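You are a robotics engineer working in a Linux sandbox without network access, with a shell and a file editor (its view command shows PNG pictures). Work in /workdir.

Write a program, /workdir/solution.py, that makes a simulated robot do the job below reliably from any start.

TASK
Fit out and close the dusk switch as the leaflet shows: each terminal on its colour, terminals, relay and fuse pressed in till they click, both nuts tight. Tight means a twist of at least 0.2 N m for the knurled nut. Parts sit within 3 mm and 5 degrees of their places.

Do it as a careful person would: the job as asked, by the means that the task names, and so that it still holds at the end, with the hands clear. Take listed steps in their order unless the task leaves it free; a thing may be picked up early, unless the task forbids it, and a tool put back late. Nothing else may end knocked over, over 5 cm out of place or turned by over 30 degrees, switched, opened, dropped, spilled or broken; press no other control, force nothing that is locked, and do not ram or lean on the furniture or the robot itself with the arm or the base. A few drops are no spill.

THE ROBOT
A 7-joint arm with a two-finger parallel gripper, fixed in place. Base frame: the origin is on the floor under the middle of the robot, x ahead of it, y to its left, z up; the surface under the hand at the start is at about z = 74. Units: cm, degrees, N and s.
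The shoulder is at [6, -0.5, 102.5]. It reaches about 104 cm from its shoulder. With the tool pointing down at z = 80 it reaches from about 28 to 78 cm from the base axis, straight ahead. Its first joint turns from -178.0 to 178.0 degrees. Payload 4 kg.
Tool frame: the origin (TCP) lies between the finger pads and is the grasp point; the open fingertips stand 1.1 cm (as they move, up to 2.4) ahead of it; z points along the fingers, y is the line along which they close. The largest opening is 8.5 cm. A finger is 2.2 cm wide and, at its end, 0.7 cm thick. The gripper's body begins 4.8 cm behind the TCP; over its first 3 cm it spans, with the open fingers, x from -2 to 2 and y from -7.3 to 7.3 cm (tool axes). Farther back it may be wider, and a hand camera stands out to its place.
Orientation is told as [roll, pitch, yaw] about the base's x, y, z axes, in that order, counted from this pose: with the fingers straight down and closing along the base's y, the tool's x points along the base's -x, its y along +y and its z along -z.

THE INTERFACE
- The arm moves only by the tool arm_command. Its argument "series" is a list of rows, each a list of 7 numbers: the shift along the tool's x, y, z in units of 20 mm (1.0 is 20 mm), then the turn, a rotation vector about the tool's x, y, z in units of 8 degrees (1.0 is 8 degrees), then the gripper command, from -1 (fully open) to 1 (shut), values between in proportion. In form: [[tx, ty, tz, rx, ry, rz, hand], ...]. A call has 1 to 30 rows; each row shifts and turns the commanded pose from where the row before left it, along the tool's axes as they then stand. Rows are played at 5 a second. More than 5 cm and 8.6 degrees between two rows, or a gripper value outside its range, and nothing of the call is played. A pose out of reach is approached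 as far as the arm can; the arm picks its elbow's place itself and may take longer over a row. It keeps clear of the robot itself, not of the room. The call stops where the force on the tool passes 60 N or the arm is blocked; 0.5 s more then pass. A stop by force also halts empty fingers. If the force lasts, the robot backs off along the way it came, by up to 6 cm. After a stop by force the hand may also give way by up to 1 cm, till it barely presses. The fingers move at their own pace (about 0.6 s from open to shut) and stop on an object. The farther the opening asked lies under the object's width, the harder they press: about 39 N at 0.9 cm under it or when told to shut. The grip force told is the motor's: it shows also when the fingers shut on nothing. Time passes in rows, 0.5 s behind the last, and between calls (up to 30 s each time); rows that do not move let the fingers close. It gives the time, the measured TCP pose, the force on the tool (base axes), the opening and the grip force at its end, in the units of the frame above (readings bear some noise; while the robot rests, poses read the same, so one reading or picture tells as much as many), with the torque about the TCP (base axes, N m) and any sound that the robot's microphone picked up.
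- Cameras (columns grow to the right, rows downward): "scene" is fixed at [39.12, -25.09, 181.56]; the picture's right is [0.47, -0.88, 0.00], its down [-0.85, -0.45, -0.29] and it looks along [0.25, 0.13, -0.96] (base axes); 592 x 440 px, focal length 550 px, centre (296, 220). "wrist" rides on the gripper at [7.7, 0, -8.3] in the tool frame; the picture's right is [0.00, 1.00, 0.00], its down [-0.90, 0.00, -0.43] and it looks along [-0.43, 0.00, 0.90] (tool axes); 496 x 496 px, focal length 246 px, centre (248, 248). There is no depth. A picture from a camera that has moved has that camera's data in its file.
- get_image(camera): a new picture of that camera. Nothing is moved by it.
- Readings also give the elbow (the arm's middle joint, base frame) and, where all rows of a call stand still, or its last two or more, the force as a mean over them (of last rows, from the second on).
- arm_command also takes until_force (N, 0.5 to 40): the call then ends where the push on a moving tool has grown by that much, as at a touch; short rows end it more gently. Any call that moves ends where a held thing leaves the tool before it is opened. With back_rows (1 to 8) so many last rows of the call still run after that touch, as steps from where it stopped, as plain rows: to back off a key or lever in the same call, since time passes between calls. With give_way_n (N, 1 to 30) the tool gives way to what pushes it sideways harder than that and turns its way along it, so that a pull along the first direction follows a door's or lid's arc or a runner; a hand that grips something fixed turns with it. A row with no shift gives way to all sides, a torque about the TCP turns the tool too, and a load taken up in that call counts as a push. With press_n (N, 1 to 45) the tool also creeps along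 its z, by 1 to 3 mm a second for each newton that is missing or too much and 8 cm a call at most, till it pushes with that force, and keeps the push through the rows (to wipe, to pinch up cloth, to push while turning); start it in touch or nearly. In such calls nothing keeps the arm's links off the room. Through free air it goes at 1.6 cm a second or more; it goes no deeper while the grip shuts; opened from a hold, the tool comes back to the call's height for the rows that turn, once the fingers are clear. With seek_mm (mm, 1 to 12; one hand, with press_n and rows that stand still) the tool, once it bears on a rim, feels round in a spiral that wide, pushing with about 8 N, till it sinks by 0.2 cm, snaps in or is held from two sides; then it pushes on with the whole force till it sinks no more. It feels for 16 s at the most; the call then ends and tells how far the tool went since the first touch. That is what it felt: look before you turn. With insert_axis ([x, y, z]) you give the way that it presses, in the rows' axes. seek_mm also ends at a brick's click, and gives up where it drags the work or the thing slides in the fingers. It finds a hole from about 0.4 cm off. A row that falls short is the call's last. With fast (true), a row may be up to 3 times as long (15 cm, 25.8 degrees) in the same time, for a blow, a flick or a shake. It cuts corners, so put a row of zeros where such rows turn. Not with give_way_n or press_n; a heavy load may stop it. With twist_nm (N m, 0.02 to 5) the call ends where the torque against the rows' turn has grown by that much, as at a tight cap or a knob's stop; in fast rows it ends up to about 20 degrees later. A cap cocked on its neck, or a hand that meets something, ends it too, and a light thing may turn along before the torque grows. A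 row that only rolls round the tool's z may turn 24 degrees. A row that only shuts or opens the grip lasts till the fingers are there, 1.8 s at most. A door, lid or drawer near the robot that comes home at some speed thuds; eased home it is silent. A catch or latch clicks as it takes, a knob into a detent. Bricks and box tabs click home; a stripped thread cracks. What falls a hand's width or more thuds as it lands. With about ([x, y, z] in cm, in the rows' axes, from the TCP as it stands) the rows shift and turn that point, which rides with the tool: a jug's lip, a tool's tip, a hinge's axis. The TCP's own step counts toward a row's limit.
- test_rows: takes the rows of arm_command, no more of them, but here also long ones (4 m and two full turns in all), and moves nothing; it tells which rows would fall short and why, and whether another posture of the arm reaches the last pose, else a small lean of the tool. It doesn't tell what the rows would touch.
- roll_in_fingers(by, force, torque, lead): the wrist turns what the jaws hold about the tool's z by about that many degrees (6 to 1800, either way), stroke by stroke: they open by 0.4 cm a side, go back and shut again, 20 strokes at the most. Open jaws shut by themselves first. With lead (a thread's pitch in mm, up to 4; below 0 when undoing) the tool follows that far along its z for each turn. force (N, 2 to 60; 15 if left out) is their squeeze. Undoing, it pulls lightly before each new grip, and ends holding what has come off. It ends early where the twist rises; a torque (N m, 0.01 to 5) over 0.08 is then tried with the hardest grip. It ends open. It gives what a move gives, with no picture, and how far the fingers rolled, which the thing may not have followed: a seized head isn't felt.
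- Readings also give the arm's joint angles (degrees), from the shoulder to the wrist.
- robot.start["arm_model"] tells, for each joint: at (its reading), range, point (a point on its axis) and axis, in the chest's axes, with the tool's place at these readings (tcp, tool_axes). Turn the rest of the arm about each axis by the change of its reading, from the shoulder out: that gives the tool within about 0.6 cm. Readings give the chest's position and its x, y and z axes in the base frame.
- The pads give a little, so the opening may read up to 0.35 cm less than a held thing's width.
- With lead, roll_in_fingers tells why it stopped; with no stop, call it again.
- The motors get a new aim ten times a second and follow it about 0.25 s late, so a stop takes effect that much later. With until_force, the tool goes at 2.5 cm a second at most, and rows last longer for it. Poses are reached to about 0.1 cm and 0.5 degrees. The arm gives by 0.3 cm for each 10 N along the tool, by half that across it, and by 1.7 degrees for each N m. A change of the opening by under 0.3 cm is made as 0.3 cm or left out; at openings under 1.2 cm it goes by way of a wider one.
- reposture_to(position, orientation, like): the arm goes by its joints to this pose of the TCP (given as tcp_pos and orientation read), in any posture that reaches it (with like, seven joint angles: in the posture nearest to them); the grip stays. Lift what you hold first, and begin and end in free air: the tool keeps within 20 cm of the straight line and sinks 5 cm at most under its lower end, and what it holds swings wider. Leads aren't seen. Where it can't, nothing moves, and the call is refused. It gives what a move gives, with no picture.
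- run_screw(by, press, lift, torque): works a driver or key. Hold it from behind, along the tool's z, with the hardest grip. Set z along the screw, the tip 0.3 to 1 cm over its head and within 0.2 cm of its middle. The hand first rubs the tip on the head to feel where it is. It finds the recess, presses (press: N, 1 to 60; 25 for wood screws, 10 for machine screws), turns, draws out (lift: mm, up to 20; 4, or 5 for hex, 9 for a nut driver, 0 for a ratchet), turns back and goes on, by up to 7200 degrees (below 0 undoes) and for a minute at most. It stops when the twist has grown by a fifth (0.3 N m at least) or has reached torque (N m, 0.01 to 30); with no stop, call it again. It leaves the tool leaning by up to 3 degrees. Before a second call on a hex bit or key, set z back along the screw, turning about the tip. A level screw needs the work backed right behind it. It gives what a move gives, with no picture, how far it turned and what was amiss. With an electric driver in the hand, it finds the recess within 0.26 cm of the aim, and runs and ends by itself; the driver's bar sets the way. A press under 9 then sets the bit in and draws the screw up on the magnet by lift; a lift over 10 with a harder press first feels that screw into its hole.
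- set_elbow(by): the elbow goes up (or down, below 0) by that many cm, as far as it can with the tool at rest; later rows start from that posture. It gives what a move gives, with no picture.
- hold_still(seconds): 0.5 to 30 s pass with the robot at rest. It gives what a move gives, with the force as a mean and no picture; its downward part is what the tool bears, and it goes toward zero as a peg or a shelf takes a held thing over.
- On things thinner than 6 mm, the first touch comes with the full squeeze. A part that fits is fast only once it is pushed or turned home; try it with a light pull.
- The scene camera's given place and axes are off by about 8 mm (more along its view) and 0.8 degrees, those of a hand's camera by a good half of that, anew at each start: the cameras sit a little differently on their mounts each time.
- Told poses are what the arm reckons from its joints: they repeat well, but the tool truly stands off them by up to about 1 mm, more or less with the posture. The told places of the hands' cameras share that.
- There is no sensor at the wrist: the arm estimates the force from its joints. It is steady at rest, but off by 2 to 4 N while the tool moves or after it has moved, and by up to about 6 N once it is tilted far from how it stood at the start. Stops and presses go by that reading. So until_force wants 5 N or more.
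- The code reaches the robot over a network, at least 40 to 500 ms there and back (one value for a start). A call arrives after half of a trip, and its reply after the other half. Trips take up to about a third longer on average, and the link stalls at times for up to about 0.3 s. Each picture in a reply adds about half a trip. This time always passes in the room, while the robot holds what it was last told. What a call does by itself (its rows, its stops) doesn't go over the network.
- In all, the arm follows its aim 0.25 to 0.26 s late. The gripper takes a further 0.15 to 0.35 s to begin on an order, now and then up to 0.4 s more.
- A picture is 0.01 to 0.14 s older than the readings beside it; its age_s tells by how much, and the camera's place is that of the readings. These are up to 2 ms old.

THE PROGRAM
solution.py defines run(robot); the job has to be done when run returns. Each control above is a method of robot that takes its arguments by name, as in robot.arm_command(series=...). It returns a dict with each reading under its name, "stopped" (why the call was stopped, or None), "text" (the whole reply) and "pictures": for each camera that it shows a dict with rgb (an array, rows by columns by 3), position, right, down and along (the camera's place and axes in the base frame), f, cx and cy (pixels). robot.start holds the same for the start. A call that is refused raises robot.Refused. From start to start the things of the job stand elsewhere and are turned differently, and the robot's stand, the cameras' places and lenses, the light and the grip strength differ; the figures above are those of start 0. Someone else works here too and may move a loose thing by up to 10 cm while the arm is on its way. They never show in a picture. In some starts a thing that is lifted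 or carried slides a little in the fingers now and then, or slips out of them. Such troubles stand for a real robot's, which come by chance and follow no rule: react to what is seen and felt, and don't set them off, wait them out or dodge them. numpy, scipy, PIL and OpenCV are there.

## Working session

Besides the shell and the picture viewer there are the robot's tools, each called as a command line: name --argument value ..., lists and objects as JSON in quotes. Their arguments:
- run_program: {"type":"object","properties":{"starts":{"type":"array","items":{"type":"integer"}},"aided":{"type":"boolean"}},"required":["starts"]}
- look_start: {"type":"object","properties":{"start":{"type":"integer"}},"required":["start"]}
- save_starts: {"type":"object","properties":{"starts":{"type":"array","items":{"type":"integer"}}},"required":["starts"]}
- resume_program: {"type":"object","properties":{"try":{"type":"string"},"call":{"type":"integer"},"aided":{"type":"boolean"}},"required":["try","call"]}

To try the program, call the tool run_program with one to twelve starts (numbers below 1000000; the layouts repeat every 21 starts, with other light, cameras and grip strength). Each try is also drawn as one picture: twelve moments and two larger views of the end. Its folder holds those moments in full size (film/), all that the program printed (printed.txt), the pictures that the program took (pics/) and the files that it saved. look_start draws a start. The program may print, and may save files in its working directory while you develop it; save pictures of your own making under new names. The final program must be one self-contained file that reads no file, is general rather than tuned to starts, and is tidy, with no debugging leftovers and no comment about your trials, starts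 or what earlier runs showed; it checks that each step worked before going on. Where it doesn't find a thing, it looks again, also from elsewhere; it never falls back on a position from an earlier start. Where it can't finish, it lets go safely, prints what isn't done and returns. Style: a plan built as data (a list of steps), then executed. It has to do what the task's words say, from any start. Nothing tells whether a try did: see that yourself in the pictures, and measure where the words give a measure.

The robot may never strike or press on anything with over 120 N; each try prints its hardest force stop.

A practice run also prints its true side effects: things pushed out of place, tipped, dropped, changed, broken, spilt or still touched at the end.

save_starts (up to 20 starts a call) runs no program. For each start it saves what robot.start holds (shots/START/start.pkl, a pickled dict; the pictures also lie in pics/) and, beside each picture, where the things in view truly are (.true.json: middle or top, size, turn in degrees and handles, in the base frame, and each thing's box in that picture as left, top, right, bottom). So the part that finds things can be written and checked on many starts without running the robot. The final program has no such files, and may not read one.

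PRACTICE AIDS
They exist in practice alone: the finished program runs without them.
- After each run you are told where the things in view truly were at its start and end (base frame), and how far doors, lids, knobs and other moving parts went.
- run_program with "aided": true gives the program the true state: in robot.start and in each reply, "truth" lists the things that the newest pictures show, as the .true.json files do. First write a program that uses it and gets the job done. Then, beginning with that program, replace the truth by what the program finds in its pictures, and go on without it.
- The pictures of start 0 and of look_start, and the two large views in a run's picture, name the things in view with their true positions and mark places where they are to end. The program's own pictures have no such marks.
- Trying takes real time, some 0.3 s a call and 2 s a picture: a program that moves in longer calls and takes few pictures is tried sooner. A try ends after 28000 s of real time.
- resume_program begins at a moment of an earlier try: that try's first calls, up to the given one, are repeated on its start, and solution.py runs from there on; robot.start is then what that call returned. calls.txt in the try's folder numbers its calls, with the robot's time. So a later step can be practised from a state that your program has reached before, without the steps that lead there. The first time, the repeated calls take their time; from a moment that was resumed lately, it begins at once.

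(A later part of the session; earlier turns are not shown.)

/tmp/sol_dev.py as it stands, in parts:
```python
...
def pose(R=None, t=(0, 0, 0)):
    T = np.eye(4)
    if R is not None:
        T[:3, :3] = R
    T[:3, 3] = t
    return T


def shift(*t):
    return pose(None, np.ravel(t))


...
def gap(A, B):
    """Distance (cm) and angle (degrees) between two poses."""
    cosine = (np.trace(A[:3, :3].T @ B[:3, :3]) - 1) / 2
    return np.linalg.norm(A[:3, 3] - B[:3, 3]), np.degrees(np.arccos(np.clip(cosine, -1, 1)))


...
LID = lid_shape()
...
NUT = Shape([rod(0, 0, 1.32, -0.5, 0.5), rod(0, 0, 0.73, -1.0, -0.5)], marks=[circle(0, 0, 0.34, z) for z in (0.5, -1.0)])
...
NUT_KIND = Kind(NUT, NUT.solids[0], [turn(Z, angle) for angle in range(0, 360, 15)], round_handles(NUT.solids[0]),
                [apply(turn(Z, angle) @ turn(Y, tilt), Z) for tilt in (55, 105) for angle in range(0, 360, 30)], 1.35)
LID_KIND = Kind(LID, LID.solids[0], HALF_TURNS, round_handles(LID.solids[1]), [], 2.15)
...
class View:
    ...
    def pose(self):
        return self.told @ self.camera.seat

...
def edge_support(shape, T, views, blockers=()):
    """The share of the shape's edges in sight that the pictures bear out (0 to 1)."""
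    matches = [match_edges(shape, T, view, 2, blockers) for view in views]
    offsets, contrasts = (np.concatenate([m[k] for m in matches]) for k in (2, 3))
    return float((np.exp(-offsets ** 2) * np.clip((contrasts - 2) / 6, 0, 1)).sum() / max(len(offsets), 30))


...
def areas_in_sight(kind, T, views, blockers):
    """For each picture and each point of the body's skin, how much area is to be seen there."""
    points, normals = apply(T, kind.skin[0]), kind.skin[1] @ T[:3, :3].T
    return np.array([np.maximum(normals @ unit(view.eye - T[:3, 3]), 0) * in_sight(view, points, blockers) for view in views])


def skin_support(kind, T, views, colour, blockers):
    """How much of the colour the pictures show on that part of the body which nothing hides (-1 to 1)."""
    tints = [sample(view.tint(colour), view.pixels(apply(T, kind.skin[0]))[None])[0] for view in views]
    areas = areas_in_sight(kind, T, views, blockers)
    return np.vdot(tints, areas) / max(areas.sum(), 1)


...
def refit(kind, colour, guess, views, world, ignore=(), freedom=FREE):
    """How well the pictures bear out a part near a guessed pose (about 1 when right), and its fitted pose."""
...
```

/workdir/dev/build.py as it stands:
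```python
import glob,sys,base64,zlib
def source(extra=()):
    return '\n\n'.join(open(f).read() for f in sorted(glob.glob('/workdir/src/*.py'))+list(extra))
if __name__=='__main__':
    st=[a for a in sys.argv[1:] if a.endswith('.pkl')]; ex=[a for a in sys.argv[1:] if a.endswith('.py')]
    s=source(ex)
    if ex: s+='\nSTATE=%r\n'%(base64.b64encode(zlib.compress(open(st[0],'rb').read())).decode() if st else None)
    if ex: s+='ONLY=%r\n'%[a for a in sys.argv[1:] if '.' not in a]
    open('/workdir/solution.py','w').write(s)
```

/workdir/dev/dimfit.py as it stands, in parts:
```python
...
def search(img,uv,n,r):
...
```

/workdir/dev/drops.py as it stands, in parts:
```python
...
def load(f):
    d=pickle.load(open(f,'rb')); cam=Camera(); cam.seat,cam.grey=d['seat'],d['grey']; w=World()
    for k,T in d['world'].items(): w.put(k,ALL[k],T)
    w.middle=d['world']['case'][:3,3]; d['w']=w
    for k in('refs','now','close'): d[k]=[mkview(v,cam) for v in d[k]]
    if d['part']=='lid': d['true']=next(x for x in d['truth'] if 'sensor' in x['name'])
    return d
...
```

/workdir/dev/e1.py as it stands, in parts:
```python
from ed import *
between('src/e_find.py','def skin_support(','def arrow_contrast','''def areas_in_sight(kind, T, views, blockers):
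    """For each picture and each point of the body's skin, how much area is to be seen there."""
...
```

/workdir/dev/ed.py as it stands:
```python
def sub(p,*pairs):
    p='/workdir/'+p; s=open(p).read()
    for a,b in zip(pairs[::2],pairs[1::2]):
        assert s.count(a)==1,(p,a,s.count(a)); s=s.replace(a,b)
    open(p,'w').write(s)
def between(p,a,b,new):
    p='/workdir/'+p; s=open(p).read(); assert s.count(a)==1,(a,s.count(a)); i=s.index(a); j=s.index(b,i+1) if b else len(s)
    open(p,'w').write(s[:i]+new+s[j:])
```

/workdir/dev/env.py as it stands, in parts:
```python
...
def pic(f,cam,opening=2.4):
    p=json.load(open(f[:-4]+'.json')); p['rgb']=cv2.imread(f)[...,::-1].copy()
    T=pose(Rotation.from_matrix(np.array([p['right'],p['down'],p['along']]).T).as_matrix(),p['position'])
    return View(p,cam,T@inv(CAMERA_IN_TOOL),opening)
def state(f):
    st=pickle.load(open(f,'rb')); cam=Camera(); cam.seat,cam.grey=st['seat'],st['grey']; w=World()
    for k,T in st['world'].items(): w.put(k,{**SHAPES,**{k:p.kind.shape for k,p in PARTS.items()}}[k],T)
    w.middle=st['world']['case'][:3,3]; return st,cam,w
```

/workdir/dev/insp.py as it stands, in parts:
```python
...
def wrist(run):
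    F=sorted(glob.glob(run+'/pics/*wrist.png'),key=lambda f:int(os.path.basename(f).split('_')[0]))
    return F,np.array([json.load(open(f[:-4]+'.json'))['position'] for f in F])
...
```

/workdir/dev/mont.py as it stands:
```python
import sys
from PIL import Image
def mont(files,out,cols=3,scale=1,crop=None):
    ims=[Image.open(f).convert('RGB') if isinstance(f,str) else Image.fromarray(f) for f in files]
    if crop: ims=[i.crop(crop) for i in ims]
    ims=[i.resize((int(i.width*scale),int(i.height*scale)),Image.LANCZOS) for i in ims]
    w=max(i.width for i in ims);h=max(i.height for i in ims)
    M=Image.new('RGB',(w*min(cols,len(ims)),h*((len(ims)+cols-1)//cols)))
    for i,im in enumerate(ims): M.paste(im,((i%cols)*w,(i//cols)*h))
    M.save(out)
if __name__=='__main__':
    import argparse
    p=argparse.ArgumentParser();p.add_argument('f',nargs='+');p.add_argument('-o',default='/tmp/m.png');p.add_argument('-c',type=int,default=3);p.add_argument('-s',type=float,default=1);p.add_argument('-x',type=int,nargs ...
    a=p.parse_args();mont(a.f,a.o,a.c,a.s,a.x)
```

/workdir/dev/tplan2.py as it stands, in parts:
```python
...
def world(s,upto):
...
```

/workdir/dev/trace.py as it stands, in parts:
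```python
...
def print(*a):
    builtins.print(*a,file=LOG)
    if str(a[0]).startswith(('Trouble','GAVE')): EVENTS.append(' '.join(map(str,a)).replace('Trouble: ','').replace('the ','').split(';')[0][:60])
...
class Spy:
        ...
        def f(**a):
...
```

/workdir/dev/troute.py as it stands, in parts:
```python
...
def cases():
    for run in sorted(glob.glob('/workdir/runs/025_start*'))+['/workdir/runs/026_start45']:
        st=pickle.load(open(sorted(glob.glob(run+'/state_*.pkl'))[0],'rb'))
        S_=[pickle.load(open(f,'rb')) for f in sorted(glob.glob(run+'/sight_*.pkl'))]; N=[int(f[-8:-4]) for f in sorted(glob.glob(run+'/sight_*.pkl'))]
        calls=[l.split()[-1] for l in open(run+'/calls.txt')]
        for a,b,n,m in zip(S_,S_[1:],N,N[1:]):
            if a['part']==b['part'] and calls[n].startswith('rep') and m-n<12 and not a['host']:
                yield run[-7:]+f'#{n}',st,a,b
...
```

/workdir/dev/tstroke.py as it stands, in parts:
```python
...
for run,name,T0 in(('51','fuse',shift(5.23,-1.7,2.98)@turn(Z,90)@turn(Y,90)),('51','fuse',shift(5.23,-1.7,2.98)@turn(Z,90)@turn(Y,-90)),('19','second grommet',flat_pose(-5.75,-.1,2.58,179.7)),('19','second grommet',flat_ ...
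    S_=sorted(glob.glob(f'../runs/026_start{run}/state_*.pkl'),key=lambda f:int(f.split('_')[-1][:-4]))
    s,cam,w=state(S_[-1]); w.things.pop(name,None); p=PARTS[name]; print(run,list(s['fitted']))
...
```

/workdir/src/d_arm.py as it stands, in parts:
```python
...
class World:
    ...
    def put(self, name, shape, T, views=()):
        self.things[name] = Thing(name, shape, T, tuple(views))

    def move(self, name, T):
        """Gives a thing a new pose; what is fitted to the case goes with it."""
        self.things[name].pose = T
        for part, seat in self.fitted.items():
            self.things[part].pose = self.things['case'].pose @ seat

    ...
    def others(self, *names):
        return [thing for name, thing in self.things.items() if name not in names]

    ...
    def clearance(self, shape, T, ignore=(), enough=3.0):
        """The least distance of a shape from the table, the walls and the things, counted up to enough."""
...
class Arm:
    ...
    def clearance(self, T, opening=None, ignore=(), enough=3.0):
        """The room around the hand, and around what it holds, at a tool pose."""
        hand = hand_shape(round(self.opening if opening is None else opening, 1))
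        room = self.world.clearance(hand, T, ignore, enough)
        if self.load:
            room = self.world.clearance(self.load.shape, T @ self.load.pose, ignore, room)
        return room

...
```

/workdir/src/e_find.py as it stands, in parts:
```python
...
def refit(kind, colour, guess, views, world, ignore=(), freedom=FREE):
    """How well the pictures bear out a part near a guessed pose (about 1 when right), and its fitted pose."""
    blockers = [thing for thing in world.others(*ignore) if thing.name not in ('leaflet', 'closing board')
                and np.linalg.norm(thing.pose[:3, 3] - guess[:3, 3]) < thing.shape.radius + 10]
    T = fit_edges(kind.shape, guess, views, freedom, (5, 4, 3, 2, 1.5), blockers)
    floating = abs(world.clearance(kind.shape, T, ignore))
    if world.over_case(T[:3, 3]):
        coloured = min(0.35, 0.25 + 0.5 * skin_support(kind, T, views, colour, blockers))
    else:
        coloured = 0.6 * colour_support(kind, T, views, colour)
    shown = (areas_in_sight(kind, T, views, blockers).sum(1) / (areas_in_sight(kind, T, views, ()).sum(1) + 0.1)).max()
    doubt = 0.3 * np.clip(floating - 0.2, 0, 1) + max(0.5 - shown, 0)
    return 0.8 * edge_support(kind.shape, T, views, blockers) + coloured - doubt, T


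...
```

run_program --starts '[42,45,43,46,48,49,50,53,54,55,57,59]' --aided true

```text
start 42: the program ran to its end; ended at 6128 s after 3095 calls; force stops 0; side effects: none; picture: runs/027_start42/film.png
truly, at the start (base frame, cm): dusk switch case middle [59.5, -12.5, 78.0], turned -118.0 degrees; slide-in grommet middle [62.0, -26.2, 75.2], turned -175.0 degrees; slide-in grommet middle [72.8, -29.3, 75.9], turned -15.0 degrees; sensor lid middle [72.8, -45.7, 77.6], turned 102.0 degrees; rail terminal middle [63.9, 22.9, 75.2], turned 89.0 degrees; rail terminal middle [73.4, 11.9, 75.5], turned -27.0 degrees; rail terminal middle [72.1, 7.4, 75.5], turned 88.0 degrees; plug-in relay middle [64.3, 17.7, 76.0], turned 46.0 degrees; plug-in fuse middle [58.7, 12.3, 76.5], turned -91.0 degrees; knurled nut middle [49.1, -28.7, 75.1], turned -100.0 degrees; knurled nut middle [58.5, -33.9, 75.6], turned 85.0 degrees; closing board middle [64.0, -39.0, 74.4], turned -90.0 degrees
truly, at the end (base frame, cm): dusk switch case middle [59.5, -12.5, 78.0], turned -118.0 degrees; slide-in grommet middle [56.3, -18.5, 77.0], turned 62.0 degrees; sensor lid middle [59.5, -12.5, 80.7], turned -118.0 degrees; knurled nut middle [49.1, -28.7, 75.1], turned -100.0 degrees; electrics board middle [63.4, 11.2, 75.0], turned -91.0 degrees; closing board middle [64.0, -39.0, 74.4], turned -90.0 degrees
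fitted 7 calls 3095 clock 6127.6 cpu 1207.59381504
arm didn't arrive: held thing left tool | arm didn't arrive: held thing left tool | arm didn't arrive: held thing left tool | lid isn't in its place | lid isn't where it was | lid isn't where it was | lid isn't where it was | lid isn't where it was | lid isn't where it was | lid isn't where it was | lid isn't where it was | lid isn't where it was | lid isn't where it was | lid isn't where it was | lid isn't where it was | lid isn't where it was | lid isn't where it was | lid isn't where it was | GAVE UP lid

start 45: the program ran to its end; ended at 6051 s after 3019 calls; force stops 0; side effects: none; picture: runs/027_start45/film.png
truly, at the start (base frame, cm): dusk switch case middle [63.3, -15.4, 78.0], turned -172.0 degrees; slide-in grommet middle [56.9, -32.0, 75.9], turned -47.0 degrees; slide-in grommet middle [65.4, -26.0, 75.2], turned 180.0 degrees; sensor lid middle [63.2, -49.8, 77.6], turned -141.0 degrees; rail terminal middle [76.4, 6.4, 75.5], turned -152.0 degrees; rail terminal middle [69.0, 20.2, 75.5], turned 75.0 degrees; rail terminal middle [57.3, 3.2, 75.5], turned -145.0 degrees; plug-in relay middle [79.7, 11.4, 76.0], turned -3.0 degrees; plug-in fuse middle [61.6, -1.1, 75.3], turned -173.0 degrees; knurled nut middle [81.4, -27.1, 75.1], turned -32.0 degrees; knurled nut middle [54.7, -27.0, 75.1], turned -178.0 degrees; closing board middle [69.0, -39.0, 74.4], turned -90.0 degrees
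truly, at the end (base frame, cm): dusk switch case middle [63.3, -15.4, 78.0], turned -172.0 degrees; slide-in grommet middle [56.6, -16.3, 77.0], turned -171.0 degrees; sensor lid middle [63.4, -15.3, 80.7], turned 8.0 degrees; knurled nut middle [81.4, -27.1, 75.1], turned -32.0 degrees; knurled nut middle [54.7, -27.0, 75.1], turned -178.0 degrees; electrics board middle [67.3, 10.9, 75.0], turned -89.0 degrees
fitted 7 calls 3019 clock 6050.9 cpu 1270.288067879
arm didn't arrive: held thing left tool | lid isn't in its place | lid isn't where it was | lid isn't where it was | lid isn't where it was | lid isn't where it was | lid isn't where it was | lid isn't where it was | lid isn't where it was | lid isn't where it was | lid isn't where it was | lid isn't where it was | lid isn't where it was | lid isn't where it was | lid isn't where it was | lid isn't where it was | lid isn't where it was | GAVE UP lid

start 43: the program ran to its end; ended at 6117 s after 3011 calls; force stops 0; side effects: none; picture: runs/027_start43/film.png
truly, at the start (base frame, cm): dusk switch case middle [65.9, -2.8, 78.0], turned -158.0 degrees; slide-in grommet middle [59.7, -37.8, 75.9], turned 39.0 degrees; slide-in grommet middle [57.3, -30.8, 75.9], turned 141.0 degrees; sensor lid middle [70.6, -27.7, 77.6], turned -94.0 degrees; rail terminal middle [64.3, 31.6, 75.5], turned 37.0 degrees; rail terminal middle [64.1, 12.8, 75.5], turned 168.0 degrees; rail terminal middle [47.6, 19.0, 74.6], turned 140.0 degrees; plug-in relay middle [48.1, 10.9, 75.5], turned 160.0 degrees; plug-in fuse middle [73.3, 29.8, 75.3], turned -150.0 degrees; knurled nut middle [65.9, -39.7, 75.1], turned 177.0 degrees; knurled nut middle [50.7, -32.4, 75.6], turned 6.0 degrees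; closing board middle [63.7, -27.7, 74.4], turned -90.0 degrees
truly, at the end (base frame, cm): dusk switch case middle [65.9, -2.8, 78.0], turned -158.0 degrees; slide-in grommet middle [59.6, -5.3, 77.0], turned 22.0 degrees; sensor lid middle [65.8, -2.8, 80.7], turned 22.0 degrees; knurled nut middle [65.9, -39.6, 75.1], turned 177.0 degrees; knurled nut middle [50.7, -32.4, 75.6], turned 6.0 degrees; closing board middle [63.7, -27.7, 74.4], turned -90.0 degrees; electrics board middle [63.9, 21.1, 75.0], turned -90.0 degrees
fitted 7 calls 3011 clock 6116.5 cpu 1238.888363095
lid isn't in its place | lid isn't where it was | lid isn't where it was | lid isn't where it was | lid isn't where it was | lid isn't where it was | lid isn't where it was | lid isn't where it was | lid isn't where it was | lid isn't where it was | lid isn't where it was | lid isn't where it was | lid isn't where it was | lid isn't where it was | lid isn't where it was | lid isn't where it was | GAVE UP lid

start 46: the program ran to its end; ended at 6243 s after 2934 calls; force stops 0; side effects: none; picture: runs/027_start46/film.png
truly, at the start (base frame, cm): dusk switch case middle [56.6, -1.7, 78.0], turned 91.0 degrees; slide-in grommet middle [51.7, -26.3, 75.9], turned 121.0 degrees; slide-in grommet middle [58.3, -23.8, 75.9], turned -74.0 degrees; sensor lid middle [68.8, -36.3, 77.6], turned -4.0 degrees; rail terminal middle [68.0, 11.0, 75.5], turned -81.0 degrees; rail terminal middle [78.6, 22.2, 75.4], turned -2.0 degrees; rail terminal middle [64.4, 11.8, 75.5], turned -36.0 degrees; plug-in relay middle [74.8, 30.9, 76.0], turned -24.0 degrees; plug-in fuse middle [71.1, 33.1, 74.4], turned -104.0 degrees; knurled nut middle [68.8, -21.4, 75.6], turned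 -82.0 degrees; knurled nut middle [52.8, -17.1, 75.1], turned -8.0 degrees; closing board middle [64.7, -29.2, 74.4], turned -91.0 degrees
truly, at the end (base frame, cm): dusk switch case middle [56.6, -1.7, 78.0], turned 91.0 degrees; slide-in grommet middle [56.6, 5.1, 77.0], turned 91.0 degrees; slide-in grommet middle [56.8, -8.4, 77.0], turned -89.0 degrees; sensor lid middle [56.6, -1.6, 80.7], turned 91.0 degrees; knurled nut middle [68.8, -21.4, 75.6], turned -82.0 degrees; knurled nut middle [52.8, -17.1, 75.1], turned -8.0 degrees; closing board middle [64.7, -29.2, 74.4], turned -91.0 degrees
fitted 7 calls 2934 clock 6242.9 cpu 1314.269895994
lid isn't in its place | lid isn't where it was | lid isn't where it was | lid isn't where it was | lid isn't where it was | lid isn't where it was | lid isn't where it was | lid isn't where it was | lid isn't where it was | lid isn't where it was | lid isn't where it was | lid isn't where it was | lid isn't where it was | lid isn't where it was | lid isn't where it was | lid isn't where it was | GAVE UP lid

start 48: the program ran to its end; ended at 6099 s after 3028 calls; force stops 0; side effects: none; picture: runs/027_start48/film.png
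truly, at the start (base frame, cm): dusk switch case middle [61.1, -3.7, 78.0], turned 8.0 degrees; slide-in grommet middle [53.6, -21.2, 75.9], turned 153.0 degrees; slide-in grommet middle [42.5, -34.4, 74.6], turned 93.0 degrees; sensor lid middle [59.3, -35.0, 77.6], turned -84.0 degrees; rail terminal middle [71.9, 24.3, 75.3], turned 2.0 degrees; rail terminal middle [54.4, 23.5, 75.5], turned -56.0 degrees; rail terminal middle [47.2, 12.2, 75.5], turned 128.0 degrees; plug-in relay middle [57.0, 29.3, 76.0], turned 32.0 degrees; plug-in fuse middle [55.3, 14.2, 75.3], turned -4.0 degrees; knurled nut middle [68.8, -18.3, 75.6], turned -88.0 degrees; knurled nut middle [46.1, -22.3, 75.6], turned -139.0 degrees; electrics board middle [57.3, 21.1, 75.0], turned -88.0 degrees
truly, at the end (base frame, cm): dusk switch case middle [61.1, -3.7, 78.0], turned 8.0 degrees; slide-in grommet middle [54.4, -4.6, 77.0], turned -173.0 degrees; sensor lid middle [61.0, -3.7, 80.7], turned 8.0 degrees; knurled nut middle [68.8, -18.3, 75.6], turned -88.0 degrees; knurled nut middle [46.1, -22.3, 75.6], turned -139.0 degrees; closing board middle [58.8, -29.5, 74.4], turned -88.0 degrees; electrics board middle [57.3, 21.1, 75.0], turned -88.0 degrees; dusk switch leaflet middle [85.9, -10.9, 87.3], turned -91.0 degrees
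fitted 7 calls 3028 clock 6099.3 cpu 1180.466075432
lid isn't in its place | lid isn't where it was | lid isn't where it was | lid isn't where it was | lid isn't where it was | lid isn't where it was | lid isn't where it was | lid isn't where it was | lid isn't where it was | lid isn't where it was | lid isn't where it was | lid isn't where it was | lid isn't where it was | lid isn't where it was | lid isn't where it was | lid isn't where it was | GAVE UP lid

start 49: the program ran to its end; ended at 7752 s after 3082 calls; force stops 0; side effects: none; picture: runs/027_start49/film.png
truly, at the start (base frame, cm): dusk switch case middle [59.8, -4.8, 78.0], turned 167.0 degrees; slide-in grommet middle [63.6, -40.8, 75.9], turned 37.0 degrees; slide-in grommet middle [44.7, -24.7, 75.9], turned 150.0 degrees; sensor lid middle [63.1, -31.0, 77.6], turned -86.0 degrees; rail terminal middle [46.6, 13.6, 75.5], turned 178.0 degrees; rail terminal middle [54.8, 10.3, 75.5], turned -90.0 degrees; rail terminal middle [51.2, 11.1, 75.5], turned -132.0 degrees; plug-in relay middle [58.1, 16.0, 76.0], turned -170.0 degrees; plug-in fuse middle [66.9, 25.6, 75.3], turned -165.0 degrees; knurled nut middle [57.9, -19.6, 75.2], turned 155.0 degrees; knurled nut middle [45.9, -38.9, 75.6], turned -169.0 degrees; closing board middle [58.6, -31.3, 74.4], turned -86.0 degrees; dusk switch leaflet middle [85.1, -2.6, 87.3], turned -89.0 degrees
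truly, at the end (base frame, cm): dusk switch case middle [59.8, -4.8, 78.0], turned 167.0 degrees; slide-in grommet middle [53.1, -3.3, 77.0], turned 167.0 degrees; sensor lid middle [59.8, -4.8, 80.7], turned -13.0 degrees; knurled nut middle [57.9, -19.6, 75.2], turned 155.0 degrees; knurled nut middle [51.4, -36.0, 75.6], turned -165.0 degrees; closing board middle [58.6, -31.3, 74.4], turned -86.0 degrees; electrics board middle [58.6, 21.3, 75.0], turned -88.0 degrees; dusk switch leaflet middle [85.1, -2.6, 87.3], turned -89.0 degrees
fitted 7 calls 3082 clock 7751.8 cpu 1273.95453057
arm didn't arrive: held thing left tool | lid isn't in its place | lid isn't where it was | lid isn't where it was | lid isn't where it was | lid isn't where it was | lid isn't where it was | lid isn't where it was | lid isn't where it was | lid isn't where it was | lid isn't where it was | lid isn't where it was | lid isn't where it was | lid isn't where it was | lid isn't where it was | lid isn't where it was | lid isn't where it was | GAVE UP lid

start 50: the program ran to its end; ended at 6978 s after 2919 calls; force stops 0; side effects: none; picture: runs/027_start50/film.png
truly, at the start (base frame, cm): dusk switch case middle [63.2, 0.2, 78.0], turned 158.0 degrees; slide-in grommet middle [51.8, -31.2, 75.9], turned 178.0 degrees; slide-in grommet middle [68.6, -12.8, 75.4], turned 1.0 degrees; sensor lid middle [68.3, -29.7, 77.6], turned 82.0 degrees; rail terminal middle [59.2, 35.1, 75.5], turned 1.0 degrees; rail terminal middle [70.7, 35.1, 75.5], turned 76.0 degrees; rail terminal middle [75.6, 29.1, 75.3], turned -5.0 degrees; plug-in relay middle [71.0, 30.0, 76.0], turned 9.0 degrees; plug-in fuse middle [72.3, 18.7, 75.3], turned -44.0 degrees;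 knurled nut middle [57.9, -28.6, 75.6], turned -176.0 degrees; knurled nut middle [50.8, -26.5, 75.6], turned -146.0 degrees; electrics board middle [60.8, 29.6, 75.0], turned -95.0 degrees
truly, at the end (base frame, cm): dusk switch case middle [63.2, 0.2, 78.0], turned 158.0 degrees; slide-in grommet middle [56.9, 2.7, 77.0], turned -22.0 degrees; sensor lid middle [63.2, 0.2, 80.7], turned 158.0 degrees; knurled nut middle [57.9, -28.6, 75.6], turned -176.0 degrees; knurled nut middle [50.8, -26.5, 75.6], turned -146.0 degrees; closing board middle [64.6, -25.1, 74.4], turned -89.0 degrees
fitted 7 calls 2919 clock 6977.7 cpu 1185.194023546
lid isn't in its place | lid isn't where it was | lid isn't where it was | lid isn't where it was | lid isn't where it was | lid isn't where it was | lid isn't where it was | lid isn't where it was | lid isn't where it was | lid isn't where it was | lid isn't where it was | lid isn't where it was | lid isn't where it was | lid isn't where it was | lid isn't where it was | lid isn't where it was | GAVE UP lid

start 53: the program ran to its end; ended at 6195 s after 2998 calls; force stops 0; side effects: none; picture: runs/027_start53/film.png
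truly, at the start (base frame, cm): dusk switch case middle [56.1, -13.5, 78.0], turned 69.0 degrees; slide-in grommet middle [69.5, -30.6, 75.9], turned 22.0 degrees; slide-in grommet middle [66.9, -38.2, 75.9], turned 172.0 degrees; sensor lid middle [62.5, -50.7, 77.6], turned 90.0 degrees; rail terminal middle [54.3, 18.1, 75.5], turned 162.0 degrees; rail terminal middle [60.2, 16.5, 75.5], turned 119.0 degrees; rail terminal middle [62.8, 22.5, 75.5], turned 69.0 degrees; plug-in relay middle [58.4, 8.7, 76.0], turned 29.0 degrees; plug-in fuse middle [44.8, 1.2, 75.3], turned 175.0 degrees; knurled nut middle [55.5, -34.2, 75.6], turned -45.0 degrees; knurled nut middle [45.2, -45.3, 75.6], turned -68.0 degrees; electrics board middle [54.2, 13.9, 75.0], turned -73.0 degrees
truly, at the end (base frame, cm): dusk switch case middle [56.1, -13.5, 78.0], turned 69.0 degrees; slide-in grommet middle [53.7, -19.8, 77.0], turned 68.0 degrees; sensor lid middle [56.2, -13.5, 80.7], turned 68.0 degrees; knurled nut middle [55.5, -34.2, 75.6], turned -45.0 degrees; knurled nut middle [45.2, -45.3, 75.6], turned -68.0 degrees; electrics board middle [54.6, 14.1, 75.0], turned -73.0 degrees; closing board middle [59.3, -40.2, 74.4], turned -92.0 degrees
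fitted 7 calls 2998 clock 6194.8 cpu 1330.514828913
lid isn't in its place | lid isn't where it was | lid isn't where it was | lid isn't where it was | lid isn't where it was | lid isn't where it was | lid isn't where it was | lid isn't where it was | lid isn't where it was | lid isn't where it was | lid isn't where it was | lid isn't where it was | lid isn't where it was | lid isn't where it was | lid isn't where it was | lid isn't where it was | GAVE UP lid

start 54: the program ran to its end; ended at 5721 s after 2972 calls; force stops 0; side effects: none; picture: runs/027_start54/film.png
truly, at the start (base frame, cm): dusk switch case middle [66.1, -18.7, 78.0], turned -67.0 degrees; slide-in grommet middle [63.6, -41.5, 75.9], turned 23.0 degrees; slide-in grommet middle [62.5, -34.2, 75.9], turned -143.0 degrees; sensor lid middle [75.6, -42.9, 77.6], turned 93.0 degrees; rail terminal middle [58.6, -0.9, 75.5], turned -83.0 degrees; rail terminal middle [83.6, 8.0, 75.1], turned -12.0 degrees; rail terminal middle [54.7, -3.4, 75.5], turned 177.0 degrees; plug-in relay middle [76.7, 11.4, 76.0], turned -5.0 degrees; plug-in fuse middle [73.6, 6.3, 75.3], turned 166.0 degrees; knurled nut middle [57.0, -34.9, 75.6], turned -40.0 degrees; knurled nut middle [55.6, -44.1, 75.6], turned -76.0 degrees
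truly, at the end (base frame, cm): dusk switch case middle [66.1, -18.7, 78.0], turned -67.0 degrees; slide-in grommet middle [63.4, -12.5, 77.0], turned -67.0 degrees; sensor lid middle [66.0, -18.8, 80.7], turned -67.0 degrees; knurled nut middle [57.0, -34.9, 75.6], turned -40.0 degrees; knurled nut middle [55.6, -44.1, 75.6], turned -76.0 degrees; electrics board middle [68.3, 6.4, 75.0], turned -91.0 degrees
fitted 7 calls 2972 clock 5720.8 cpu 1224.007293875
arm fell short of a pose | lid isn't in its place | lid isn't where it was | lid isn't where it was | lid isn't where it was | lid isn't where it was | lid isn't where it was | lid isn't where it was | lid isn't where it was | lid isn't where it was | lid isn't where it was | lid isn't where it was | lid isn't where it was | lid isn't where it was | lid isn't where it was | lid isn't where it was | lid isn't where it was | GAVE UP lid

start 55: the program ran to its end; ended at 6784 s after 2987 calls; force stops 0; side effects: none; picture: runs/027_start55/film.png
truly, at the start (base frame, cm): dusk switch case middle [63.3, 0.2, 78.0], turned 42.0 degrees; slide-in grommet middle [69.5, -17.1, 75.9], turned -36.0 degrees; slide-in grommet middle [61.0, -20.4, 75.9], turned -149.0 degrees; sensor lid middle [62.9, -32.2, 77.6], turned -179.0 degrees; rail terminal middle [52.9, 14.4, 75.3], turned -92.0 degrees; rail terminal middle [74.6, 30.5, 75.5], turned -21.0 degrees; rail terminal middle [49.2, 15.8, 75.5], turned -102.0 degrees; plug-in relay middle [65.9, 25.5, 76.0], turned 20.0 degrees; plug-in fuse middle [73.8, 20.6, 75.3], turned 83.0 degrees; knurled nut middle [50.0, -31.7, 75.6], turned -23.0 degrees; knurled nut middle [49.7, -21.4, 75.6], turned 163.0 degrees; closing board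 middle [61.7, -27.5, 74.4], turned -88.0 degrees
truly, at the end (base frame, cm): dusk switch case middle [63.3, 0.2, 78.0], turned 42.0 degrees; slide-in grommet middle [58.3, -4.4, 77.0], turned -138.0 degrees; sensor lid middle [63.3, 0.3, 80.7], turned -138.0 degrees; knurled nut middle [50.0, -31.7, 75.6], turned -23.0 degrees; knurled nut middle [49.7, -21.4, 75.6], turned 163.0 degrees; closing board middle [61.7, -27.5, 74.4], turned -88.0 degrees
fitted 7 calls 2987 clock 6784.1 cpu 1333.38398552
lid isn't in its place | lid isn't where it was | lid isn't where it was | lid isn't where it was | lid isn't where it was | lid isn't where it was | lid isn't where it was | lid isn't where it was | lid isn't where it was | lid isn't where it was | lid isn't where it was | lid isn't where it was | lid isn't where it was | lid isn't where it was | lid isn't where it was | lid isn't where it was | GAVE UP lid

start 57: the program ran to its end; ended at 6912 s after 3073 calls; force stops 0; side effects: none; picture: runs/027_start57/film.png
truly, at the start (base frame, cm): dusk switch case middle [67.9, -5.9, 78.0], turned -22.0 degrees; slide-in grommet middle [49.7, -37.3, 75.9], turned 165.0 degrees; slide-in grommet middle [50.5, -22.1, 75.0], turned 90.0 degrees; sensor lid middle [69.9, -43.8, 77.6], turned 140.0 degrees; rail terminal middle [77.6, 9.8, 75.5], turned 12.0 degrees; rail terminal middle [62.8, 28.1, 75.1], turned 102.0 degrees; rail terminal middle [52.7, 5.7, 75.5], turned -74.0 degrees; plug-in relay middle [58.3, 6.4, 76.0], turned 170.0 degrees; plug-in fuse middle [77.0, 14.6, 75.3], turned -58.0 degrees; knurled nut middle [74.0, -26.4, 75.6], turned -47.0 degrees; knurled nut middle [58.7, -25.5, 75.6], turned 148.0 degrees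; electrics board middle [64.0, 16.0, 75.0], turned -90.0 degrees
truly, at the end (base frame, cm): dusk switch case middle [67.9, -5.9, 78.0], turned -22.0 degrees; slide-in grommet middle [61.7, -3.3, 77.0], turned 157.0 degrees; sensor lid middle [67.9, -5.9, 80.7], turned -22.0 degrees; knurled nut middle [74.0, -26.4, 75.6], turned -47.0 degrees; knurled nut middle [58.7, -25.5, 75.6], turned 148.0 degrees; closing board middle [62.3, -35.2, 74.4], turned -94.0 degrees
fitted 7 calls 3073 clock 6912.2 cpu 1365.422268258
arm didn't arrive: held thing left tool | lid isn't in its place | lid isn't where it was | lid isn't where it was | lid isn't where it was | lid isn't where it was | lid isn't where it was | lid isn't where it was | lid isn't where it was | lid isn't where it was | lid isn't where it was | lid isn't where it was | lid isn't where it was | lid isn't where it was | lid isn't where it was | lid isn't where it was | lid isn't where it was | GAVE UP lid

start 59: the program ran to its end; ended at 7362 s after 3058 calls; force stops 0; side effects: none; picture: runs/027_start59/film.png
truly, at the start (base frame, cm): dusk switch case middle [55.6, -7.5, 78.0], turned 25.0 degrees; slide-in grommet middle [43.2, -36.3, 74.6], turned -98.0 degrees; slide-in grommet middle [52.8, -23.3, 75.9], turned -114.0 degrees; sensor lid middle [63.9, -31.7, 77.6], turned 77.0 degrees; rail terminal middle [55.6, 27.6, 75.5], turned 107.0 degrees; rail terminal middle [58.7, 13.4, 75.5], turned 22.0 degrees; rail terminal middle [62.2, 27.5, 75.5], turned -147.0 degrees; plug-in relay middle [68.6, 25.9, 76.0], turned 104.0 degrees; plug-in fuse middle [67.4, 10.8, 75.3], turned 168.0 degrees; knurled nut middle [65.5, -44.4, 75.6], turned 8.0 degrees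; knurled nut middle [49.0, -30.2, 75.6], turned -148.0 degrees; electrics board middle [58.6, 18.4, 75.0], turned -84.0 degrees; dusk switch leaflet middle [86.0, -7.6, 87.3], turned -90.0 degrees
truly, at the end (base frame, cm): dusk switch case middle [55.6, -7.5, 78.0], turned 25.0 degrees; slide-in grommet middle [49.5, -10.4, 77.0], turned 25.0 degrees; sensor lid middle [55.6, -7.5, 80.7], turned -155.0 degrees; knurled nut middle [65.5, -44.4, 75.6], turned 8.0 degrees; knurled nut middle [49.0, -30.2, 75.6], turned -148.0 degrees; closing board middle [59.0, -34.0, 74.4], turned -90.0 degrees
fitted 7 calls 3058 clock 7362.3 cpu 1228.921255406
lid isn't in its place | lid isn't where it was | lid isn't where it was | lid isn't where it was | lid isn't where it was | lid isn't where it was | lid isn't where it was | lid isn't where it was | lid isn't where it was | lid isn't where it was | lid isn't where it was | lid isn't where it was | lid isn't where it was | lid isn't where it was | lid isn't where it was | lid isn't where it was | GAVE UP lid
```

```bash
cd /workdir; cat dev/p.sh; grep -n "lid" runs/027_start43/log.txt | head -40; ls runs/027_start43 | head -30; cat dev/insp.py; cat dev/env.py
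```

```text
#!/bin/bash
# p.sh RUN [from-pattern] : compact log
f=$(ls -d /workdir/runs/$1*| head -1)/printed.txt
[ -f ${f%/*}/log.txt ] && f=${f%/*}/log.txt
sed -n "/${2:-.}/,\$p" $f | sed -e 's/ it found no way there; nothing moved//; s/stopped in row [0-9]*: the force on the tool changed by as much as was asked/TOUCH/; s/; the commanded pose is now the meas[a-z ]*//; s/the tool went since the first touch/went/; s/  */ /g; s/\[ /[/g; s/ \]/]/g; s/ terminal/T/g' | cut -c1-${W:-200}
1:#37 inspect lid m0.97/2 d[-0.04  0.02  0.02] lean0.0  true[-0.04  0.   -0.02] tilt0
190:#918 inspect lid m1.17/2 d[-0.   -0.02 -0.02] lean0.0  true[-0.04  0.02 -0.01] tilt0
191:plan lid at[ 70.64 -27.72  74.91] lean0 w3.2/4.4/4.4 tilt 0>0 goal[65.95 -2.74 78.12] lean0 FINAL 0s
192:#929 sight lid d[ 0.03 -0.02 -0.02] ry0.3 e0.73 true[-0.07 -0.05  0.02] tilt0/0
193:#934 sight lid d[ 0.02 -0.01 -0.02] ry-0.2 e0.81 true[-0.08  0.01 -0.01] tilt1/0 host d[-0.03 -0.05 -0.01] 0.0 e0.95
194:#937 sight lid d[ 0.02  0.01 -0.02] ry-0.0 e0.74 true[-0.04  0.01 -0.03] tilt0/0 host d[ 0.02  0.01 -0.01] 0.1 e0.90
195:#943 sight lid d[-0.01  0.01 -0.01] ry-0.2 e0.79 true[-0.06  0.02 -0.05] tilt0/0 host d[-0.04  0.01 -0.01] -0.0 e0.88
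196:#949 sight lid d[ 0.01 -0.02 -0.01] ry0.2 e0.78 true[-0.04  0.02 -0.06] tilt0/0 host d[ 0.02  0.01 -0.01] -0.0 e0.93
197:#955 sight lid d[-0.01  0.01  0.01] ry-0.1 e0.78 true[-0.06 -0.05 -0.03] tilt0/0 host d[-0.01 -0.01 -0.01] 0.1 e0.88
202:#971 inspect lid GONE from [65.88 -2.75 78.14]
203:Trouble: the lid isn't in its place
204:#994 inspect lid GONE from [65.9  -2.78 78.06]
205:#1015 inspect lid GONE from [65.84 -2.77 78.02]
206:#1039 inspect lid GONE from [65.83 -2.7  78.04]
207:#1060 inspect lid GONE from [65.84 -2.78 78.  ]
208:#1093 inspect lid GONE from [65.81 -2.8  78.12]
209:#1114 inspect lid GONE from [65.85 -2.78 78.02]
210:Trouble: the lid isn't where it was
211:#1137 inspect lid GONE from [65.89 -2.77 78.07]
212:#1158 inspect lid GONE from [65.85 -2.76 78.05]
213:#1182 inspect lid GONE from [65.85 -2.71 78.01]
214:#1203 inspect lid GONE from [65.84 -2.77 78.02]
215:#1248 inspect lid GONE from [65.84 -2.77 78.03]
216:Trouble: the lid isn't where it was
217:#1271 inspect lid GONE from [65.88 -2.75 78.07]
218:#1292 inspect lid GONE from [65.84 -2.76 78.03]
219:#1316 inspect lid GONE from [65.86 -2.73 78.04]
220:#1337 inspect lid GONE from [65.85 -2.78 78.02]
221:#1382 inspect lid GONE from [65.85 -2.77 78.03]
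222:Trouble: the lid isn't where it was
223:#1405 inspect lid GONE from [65.9  -2.79 78.07]
224:#1426 inspect lid GONE from [65.84 -2.77 78.06]
225:#1450 inspect lid GONE from [ 29.12 -20.19  78.5 ]
226:#1471 inspect lid GONE from [65.85 -2.78 78.05]
227:#1516 inspect lid GONE from [65.85 -2.78 78.02]
228:Trouble: the lid isn't where it was
229:#1539 inspect lid GONE from [65.89 -2.76 78.07]
230:#1560 inspect lid GONE from [65.85 -2.79 78.01]
231:#1584 inspect lid GONE from [65.84 -2.68 78.03]
232:#1605 inspect lid GONE from [65.85 -2.78 78.03]
calls.txt
film
film.png
in_0037.png
in_0127.png
in_0158.png
in_0187.png
in_0262.png
in_0302.png
in_0373.png
in_0410.png
in_0444.png
in_0500.png
in_0533.png
in_0602.png
in_0629.png
in_0661.png
in_0712.png
in_0786.png
in_0837.png
in_0855.png
in_0899.png
in_0918.png
log.txt
ov_0139.png
ov_0145.png
ov_0169.png
ov_0175.png
ov_0199.png
ov_0203.png
# the inspections of earlier runs: (tag, part, pose, views, world, true tilt)
from env import *
import re
def wrist(run):
    F=sorted(glob.glob(run+'/pics/*wrist.png'),key=lambda f:int(os.path.basename(f).split('_')[0]))
    return F,np.array([json.load(open(f[:-4]+'.json'))['position'] for f in F])
def inspections(run,words=('terminal','relay','fuse','grommet','nut')):
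    F,P=wrist(run); L=[l for l in open(run+'/log.txt') if re.match(r'#\d+ (inspect|sight)|plan|Trouble',l)]
    for a,b,c in zip(L,L[1:],L[2:]):
        m=re.match(r'#(\d+) inspect (.*) m([\d.]+)/(\d) .*tilt(\d+)',a); s=re.match(r'#(\d+) sight',c)
        if not(m and s and b.startswith('plan') and 'PINCH' not in b and m[2].split()[-1] in words): continue
        d=pickle.load(open(f'{run}/sight_{int(s[1]):04d}.pkl','rb'))
        if d['host']: continue
        near=np.flatnonzero(np.linalg.norm(P-d['told'][:3,3],axis=1)<.02)
        if not len(near): continue
        i=min(near,key=lambda i:abs(int(os.path.basename(F[i]).split('_')[0])-int(s[1])-10))
        cam=Camera(); cam.seat,cam.grey=d['seat'],d['grey']; w=World()
        for k,T in d['world'].items(): w.put(k,{**SHAPES,**{k:p.kind.shape for k,p in PARTS.items()}}[k],T)
        w.middle=d['world']['case'][:3,3]; part=PARTS[m[2]]; n=int(m[4])
        if part.name=='fuse' and w.ground(d['tool'][:3,3])>TABLE and lean(d['tool']@d['before'])<60: continue
        views=[pic(f,cam,4.0) for f in F[i-1-n:i-1]]
        merit,T=refit(part.kind,part.colour,shift(-6*way_up(d['tool']))@d['tool']@d['before'],views,w)
        if abs(merit-float(m[3]))<.15: yield f"{run.split('/')[-1]}#{m[1]}",part,T,views,w,int(m[5]),merit
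import sys,pickle,glob,json,time,os; sys.path.insert(0,'/workdir/dev')
import build; open('/tmp/sol_dev.py','w').write(build.source()); sys.path.insert(0,'/tmp')
sys.dont_write_bytecode=True
from sol_dev import *
import sol_dev as S
from mont import mont
np.set_printoptions(precision=2,suppress=True,linewidth=170)
def draw(view,items,s=3,half=60,centre=None):
    c=view.pixels(items[0][1][:3,3] if centre is None else np.array(centre,float))
    A=np.array([[s,0,(half-c[0])*s],[0,s,(half-c[1])*s]])
    im=cv2.warpAffine(np.clip(view.rgb*(0.75+0.25*view.free[...,None]),0,255).astype('u1'),A,(int(2*half*s),int(2*half*s)),flags=cv2.INTER_CUBIC)
    for sh,T in items:
        P,_=sh.seen_from(apply(inv(T),view.eye))
        for u in view.pixels(apply(T,P))@A[:,:2].T+A[:,2]:
            cv2.circle(im,tuple(np.round(np.clip(u,-1e4,1e4)).astype(int)),0 if s<4 else 1,(255,0,255),-1)
    return im
def loadrun(d,cam=None):
    log,truth=pickle.load(open(d+'/log.pkl','rb')); cam=cam or Camera()
    F=sorted(glob.glob(d+'/pics/*wrist.png'))[1:]; assert len(F)==len(log),(len(F),len(log))
    class Lazy(dict):
        def __missing__(s,k):
            p=json.load(open(s['f'][:-4]+'.json')); p['rgb']=cv2.imread(s['f'])[...,::-1].copy()
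            s['v']=View(p,cam,s['tool'],s['opening']); return s['v']
    return [Lazy(l,f=f) for l,f in zip(log,F)],truth,cam
RUNS=sorted(glob.glob('/workdir/runs/00[56]_start*'),key=lambda d:int(d.split('start')[1]))
SHAPES={'case':CASE,'leaflet':LEAFLET,'lid':LID,'electrics board':ELECTRICS_BOARD,'closing board':CLOSING_BOARD}
def setup(d):
    L,tr,cam=loadrun(d); seat,grey,P=pickle.load(open('/workdir/dev/big.pkl','rb'))[d]; cam.seat,cam.grey=seat,grey
    w=World()
    for k,T in P.items(): w.put(k,SHAPES[k],T)
    w.middle=P['case'][:3,3]
    return L,tr,cam,w
NAMES={'rail terminal':(TERMINAL_KIND,['red','yellow','black']),'plug-in relay':(RELAY_KIND,['blue']),'plug-in fuse':(FUSE_KIND,['green']),'slide-in grommet':(GROMMET_KIND,['black']),'knurled nut':(NUT_KIND,['yellow'])}

def pic(f,cam,opening=2.4):
    p=json.load(open(f[:-4]+'.json')); p['rgb']=cv2.imread(f)[...,::-1].copy()
    T=pose(Rotation.from_matrix(np.array([p['right'],p['down'],p['along']]).T).as_matrix(),p['position'])
    return View(p,cam,T@inv(CAMERA_IN_TOOL),opening)
def state(f):
    st=pickle.load(open(f,'rb')); cam=Camera(); cam.seat,cam.grey=st['seat'],st['grey']; w=World()
    for k,T in st['world'].items(): w.put(k,{**SHAPES,**{k:p.kind.shape for k,p in PARTS.items()}}[k],T)
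    w.middle=st['world']['case'][:3,3]; return st,cam,w
```

```bash
cd /workdir/dev; cat > tlid4.py <<'EOF'
from insp import *
for run in sorted(glob.glob('/workdir/runs/027_start*')):
    L=open(run+'/log.txt').read()
    n=int(re.search(r'#(\d+) inspect lid GONE',L)[1])
    sts=sorted(glob.glob(run+'/state_*.pkl'),key=lambda f:int(f.split('_')[-1][:-4]))
    st,cam,w=state(sts[-1]); w.fitted=st['fitted']
    F,P=wrist(run); idx=[int(os.path.basename(f).split('_')[0]) for f in F]
    last=sorted(glob.glob(run+'/sight_*.pkl'))[-1]; d=pickle.load(open(last,'rb'))
    i=np.flatnonzero(np.linalg.norm(P-d['told'][:3,3],axis=1)<.02)[-1]
    views=[pic(f,cam,4.4) for f in F[i+1:i+3]]
    w.move('case',d['world']['case'])
    T=w.things['case'].pose@shift(0,0,4)
    w.put('lid',LID,T)
    m,T2=refit(LID_KIND,'pale',T,views,w,['lid'])
    bl=[t for t in w.others('lid') if t.name not in('leaflet','closing board') and np.linalg.norm(t.pose[:3,3]-T[:3,3])<t.shape.radius+10]
    shown=(areas_in_sight(LID_KIND,T2,views,bl).sum(1)/(areas_in_sight(LID_KIND,T2,views,()).sum(1)+.1)).max()
    print(run[-7:],f'm{m:.2f} edge{edge_support(LID,T2,views,bl):.2f} skin{skin_support(LID_KIND,T2,views,"pale",bl):.2f} shown{shown:.2f} clear{w.clearance(LID,T2,["lid"]):.2f}',np.round(gap(T,T2),2))
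EOF
python3 tlid4.py; grep -h "inspect lid" /workdir/runs/025_*/log.txt | grep incase
```

```text
start42 m0.69 edge0.80 skin0.86 shown1.00 clear-1.23 [0.07 0.79]
start43 m0.69 edge0.80 skin0.86 shown1.00 clear-1.20 [0.11 0.32]
start45 m0.66 edge0.77 skin0.88 shown1.00 clear-1.24 [0.13 0.68]
start46 m0.68 edge0.76 skin0.91 shown1.00 clear-1.13 [0.16 0.3 ]
start48 m0.61 edge0.70 skin0.93 shown1.00 clear-1.22 [0.02 0.24]
start49 m0.67 edge0.76 skin0.91 shown1.00 clear-1.16 [0.15 0.29]
start50 m0.64 edge0.74 skin0.93 shown1.00 clear-1.21 [0.04 0.38]
start53 m0.68 edge0.78 skin0.88 shown1.00 clear-1.21 [0.17 0.35]
start54 m0.67 edge0.77 skin0.86 shown1.00 clear-1.18 [0.07 0.35]
start55 m0.65 edge0.74 skin0.84 shown1.00 clear-1.17 [0.11 0.32]
start57 m0.61 edge0.70 skin0.87 shown1.00 clear-1.23 [0.16 0.49]
start59 m0.65 edge0.76 skin0.86 shown1.00 clear-1.29 [0.07 0.47]
#905 inspect lid m0.93/2 d[ 0.07 -0.04 -0.07] lean0.0 incase[-0.08  0.01  3.99] yaw-0.0 true[-0.03  0.12  0.02] tilt0
#1019 inspect lid m0.93/2 d[ 0.02  0.02 -0.07] lean0.0 incase[0.02 0.02 3.99] yaw-0.1 true[-0.13  0.01  0.05] tilt0
#920 inspect lid m0.95/2 d[ 0.07  0.05 -0.06] lean0.0 incase[ 0.08 -0.04  3.96] yaw-179.9 true[-0.03 -0.13 -0.05] tilt0
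#934 inspect lid m0.84/2 d[ 0.03 -0.03 -0.08] lean0.0 incase[0.01 0.03 4.03] yaw179.6 true[-0.    0.01 -0.04] tilt0
#855 inspect lid m0.95/2 d[-0.05 -0.09 -0.05] lean0.2 incase[0.01 0.06 4.02] yaw-0.4 true[-0.   -0.01  0.03] tilt0
#901 inspect lid m0.81/2 d[ 0.01 -0.07 -0.05] lean0.0 incase[0.02 0.01 4.03] yaw-0.4 true[0.05 0.   0.03] tilt0
#921 inspect lid m0.95/2 d[ 0.14  0.03 -0.01] lean0.0 incase[ 0.11 -0.03  4.03] yaw-180.0 true[0.01 0.06 0.04] tilt0
#947 inspect lid m0.98/2 d[ 0.05  0.08 -0.09] lean0.0 incase[0.01 0.11 3.97] yaw-0.2 true[-0.01 -0.04  0.08] tilt0
#1098 inspect lid m1.01/2 d[-0.04 -0.06 -0.11] lean0.0 incase[-0.05 -0.07  3.94] yaw-0.1 true[0.08 0.03 0.04] tilt0
#900 inspect lid m0.93/2 d[-0.02 -0.05  0.02] lean0.0 incase[-0.   -0.01  4.  ] yaw-0.4 true[0.01 0.   0.01] tilt0
#1209 inspect lid m0.92/2 d[ 0.03  0.   -0.04] lean0.0 incase[0.03 0.09 4.01] yaw179.8 true[-0.08 -0.   -0.03] tilt0
#1011 inspect lid m0.94/2 d[ 0.04 -0.09  0.05] lean0.0 incase[0.09 0.1  4.06] yaw179.6 true[0.01 0.01 0.12] tilt0
```

```bash
cd /workdir/dev; cat > e7.py <<'EOF'
from ed import *
sub('src/e_find.py','''    floating = abs(world.clearance(kind.shape, T, ignore))
''','''    covered = world.fitted if kind is LID_KIND else ()
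    floating = abs(world.clearance(kind.shape, T, (*ignore, *covered)))
''')
EOF
python3 e7.py; python3 tlid4.py
cat > tnut2.py <<'EOF'
from insp import *
for run in sorted(glob.glob('/workdir/runs/025_start*')):
    L=open(run+'/log.txt').read()
    sts=sorted(glob.glob(run+'/state_*.pkl'),key=lambda f:int(f.split('_')[-1][:-4]))
    F,P=wrist(run)
    for name,s in (('first nut',1),('second nut',-1)):
        n=int(re.search(rf'== {name} #(\d+)',L)[1]); st,cam,w=state(f'{run}/state_{n}.pkl'); w.fitted=dict(st['fitted']); seat=w.fitted.pop(name)
        m=re.findall(rf'#(\d+) inspect {name} m([\d.]+)/(\d)',L)[-1]
        last=[f for f in sorted(glob.glob(run+'/sight_*.pkl')) if int(f.split('_')[-1][:-4])<n][-1]; d=pickle.load(open(last,'rb'))
        i=np.flatnonzero(np.linalg.norm(P-d['told'][:3,3],axis=1)<.02)[-1]
        views=[pic(f,cam,3.5) for f in F[i+1:i+1+int(m[2])]]
        T=w.things[name].pose
        mm,T2=refit(NUT_KIND,'yellow',T,views,w,[name])
        print(run[-7:],name,'was',m[1],m[2],f'now {mm:.2f} clear{w.clearance(NUT,T2,[name]):.2f}',np.round(gap(T,T2)[0],2))
EOF
python3 tnut2.py
```

```text
start42 m0.99 edge0.80 skin0.86 shown1.00 clear-1.23 [0.07 0.79]
start43 m0.99 edge0.80 skin0.86 shown1.00 clear-1.20 [0.11 0.32]
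start45 m0.96 edge0.77 skin0.88 shown1.00 clear-1.24 [0.13 0.68]
start46 m0.96 edge0.76 skin0.91 shown1.00 clear-1.13 [0.16 0.3 ]
start48 m0.91 edge0.70 skin0.93 shown1.00 clear-1.22 [0.02 0.24]
start49 m0.96 edge0.76 skin0.91 shown1.00 clear-1.16 [0.15 0.29]
start50 m0.94 edge0.74 skin0.93 shown1.00 clear-1.21 [0.04 0.38]
start53 m0.98 edge0.78 skin0.88 shown1.00 clear-1.21 [0.17 0.35]
start54 m0.96 edge0.77 skin0.86 shown1.00 clear-1.18 [0.07 0.35]
start55 m0.95 edge0.74 skin0.84 shown1.00 clear-1.17 [0.11 0.32]
start57 m0.91 edge0.70 skin0.87 shown1.00 clear-1.23 [0.16 0.49]
start59 m0.95 edge0.76 skin0.86 shown1.00 clear-1.29 [0.07 0.47]
start22 first nut was 0.91 2 now 0.88 clear-0.20 0.07
start22 second nut was 0.87 2 now 0.87 clear-0.23 0.08
start23 first nut was 0.98 2 now 0.96 clear-0.22 0.06
start23 second nut was 0.85 2 now 0.87 clear-0.19 0.05
start25 first nut was 0.91 2 now 0.97 clear-0.13 0.08
start25 second nut was 0.89 2 now 0.97 clear-0.16 0.08
start27 first nut was 0.91 2 now 0.91 clear-0.21 0.07
start27 second nut was 0.90 2 now 0.89 clear-0.25 0.09
start28 first nut was 0.90 2 now 0.94 clear-0.27 0.12
start28 second nut was 0.96 2 now 0.93 clear-0.20 0.06
start29 first nut was 0.79 2 now 0.82 clear-0.15 0.05
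start29 second nut was 0.76 2 now 0.81 clear-0.24 0.09
start31 first nut was 0.95 2 now 0.93 clear-0.20 0.06
start31 second nut was 0.91 2 now 0.95 clear-0.29 0.13
start33 first nut was 1.00 2 now 0.99 clear-0.23 0.08
start33 second nut was 0.94 2 now 0.96 clear-0.18 0.05
start34 first nut was 0.93 2 now 0.88 clear-0.17 0.07
start34 second nut was 0.97 2 now 0.88 clear-0.17 0.09
start36 first nut was 0.89 2 now 0.91 clear-0.17 0.01
start36 second nut was 0.89 2 now 0.94 clear-0.21 0.05
start38 first nut was 0.95 2 now 0.98 clear-0.20 0.08
start38 second nut was 0.94 2 now 0.98 clear-0.23 0.09
start40 first nut was 0.89 2 now 0.91 clear-0.16 0.15
start40 second nut was 0.94 2 now 0.95 clear-0.21 0.09
```

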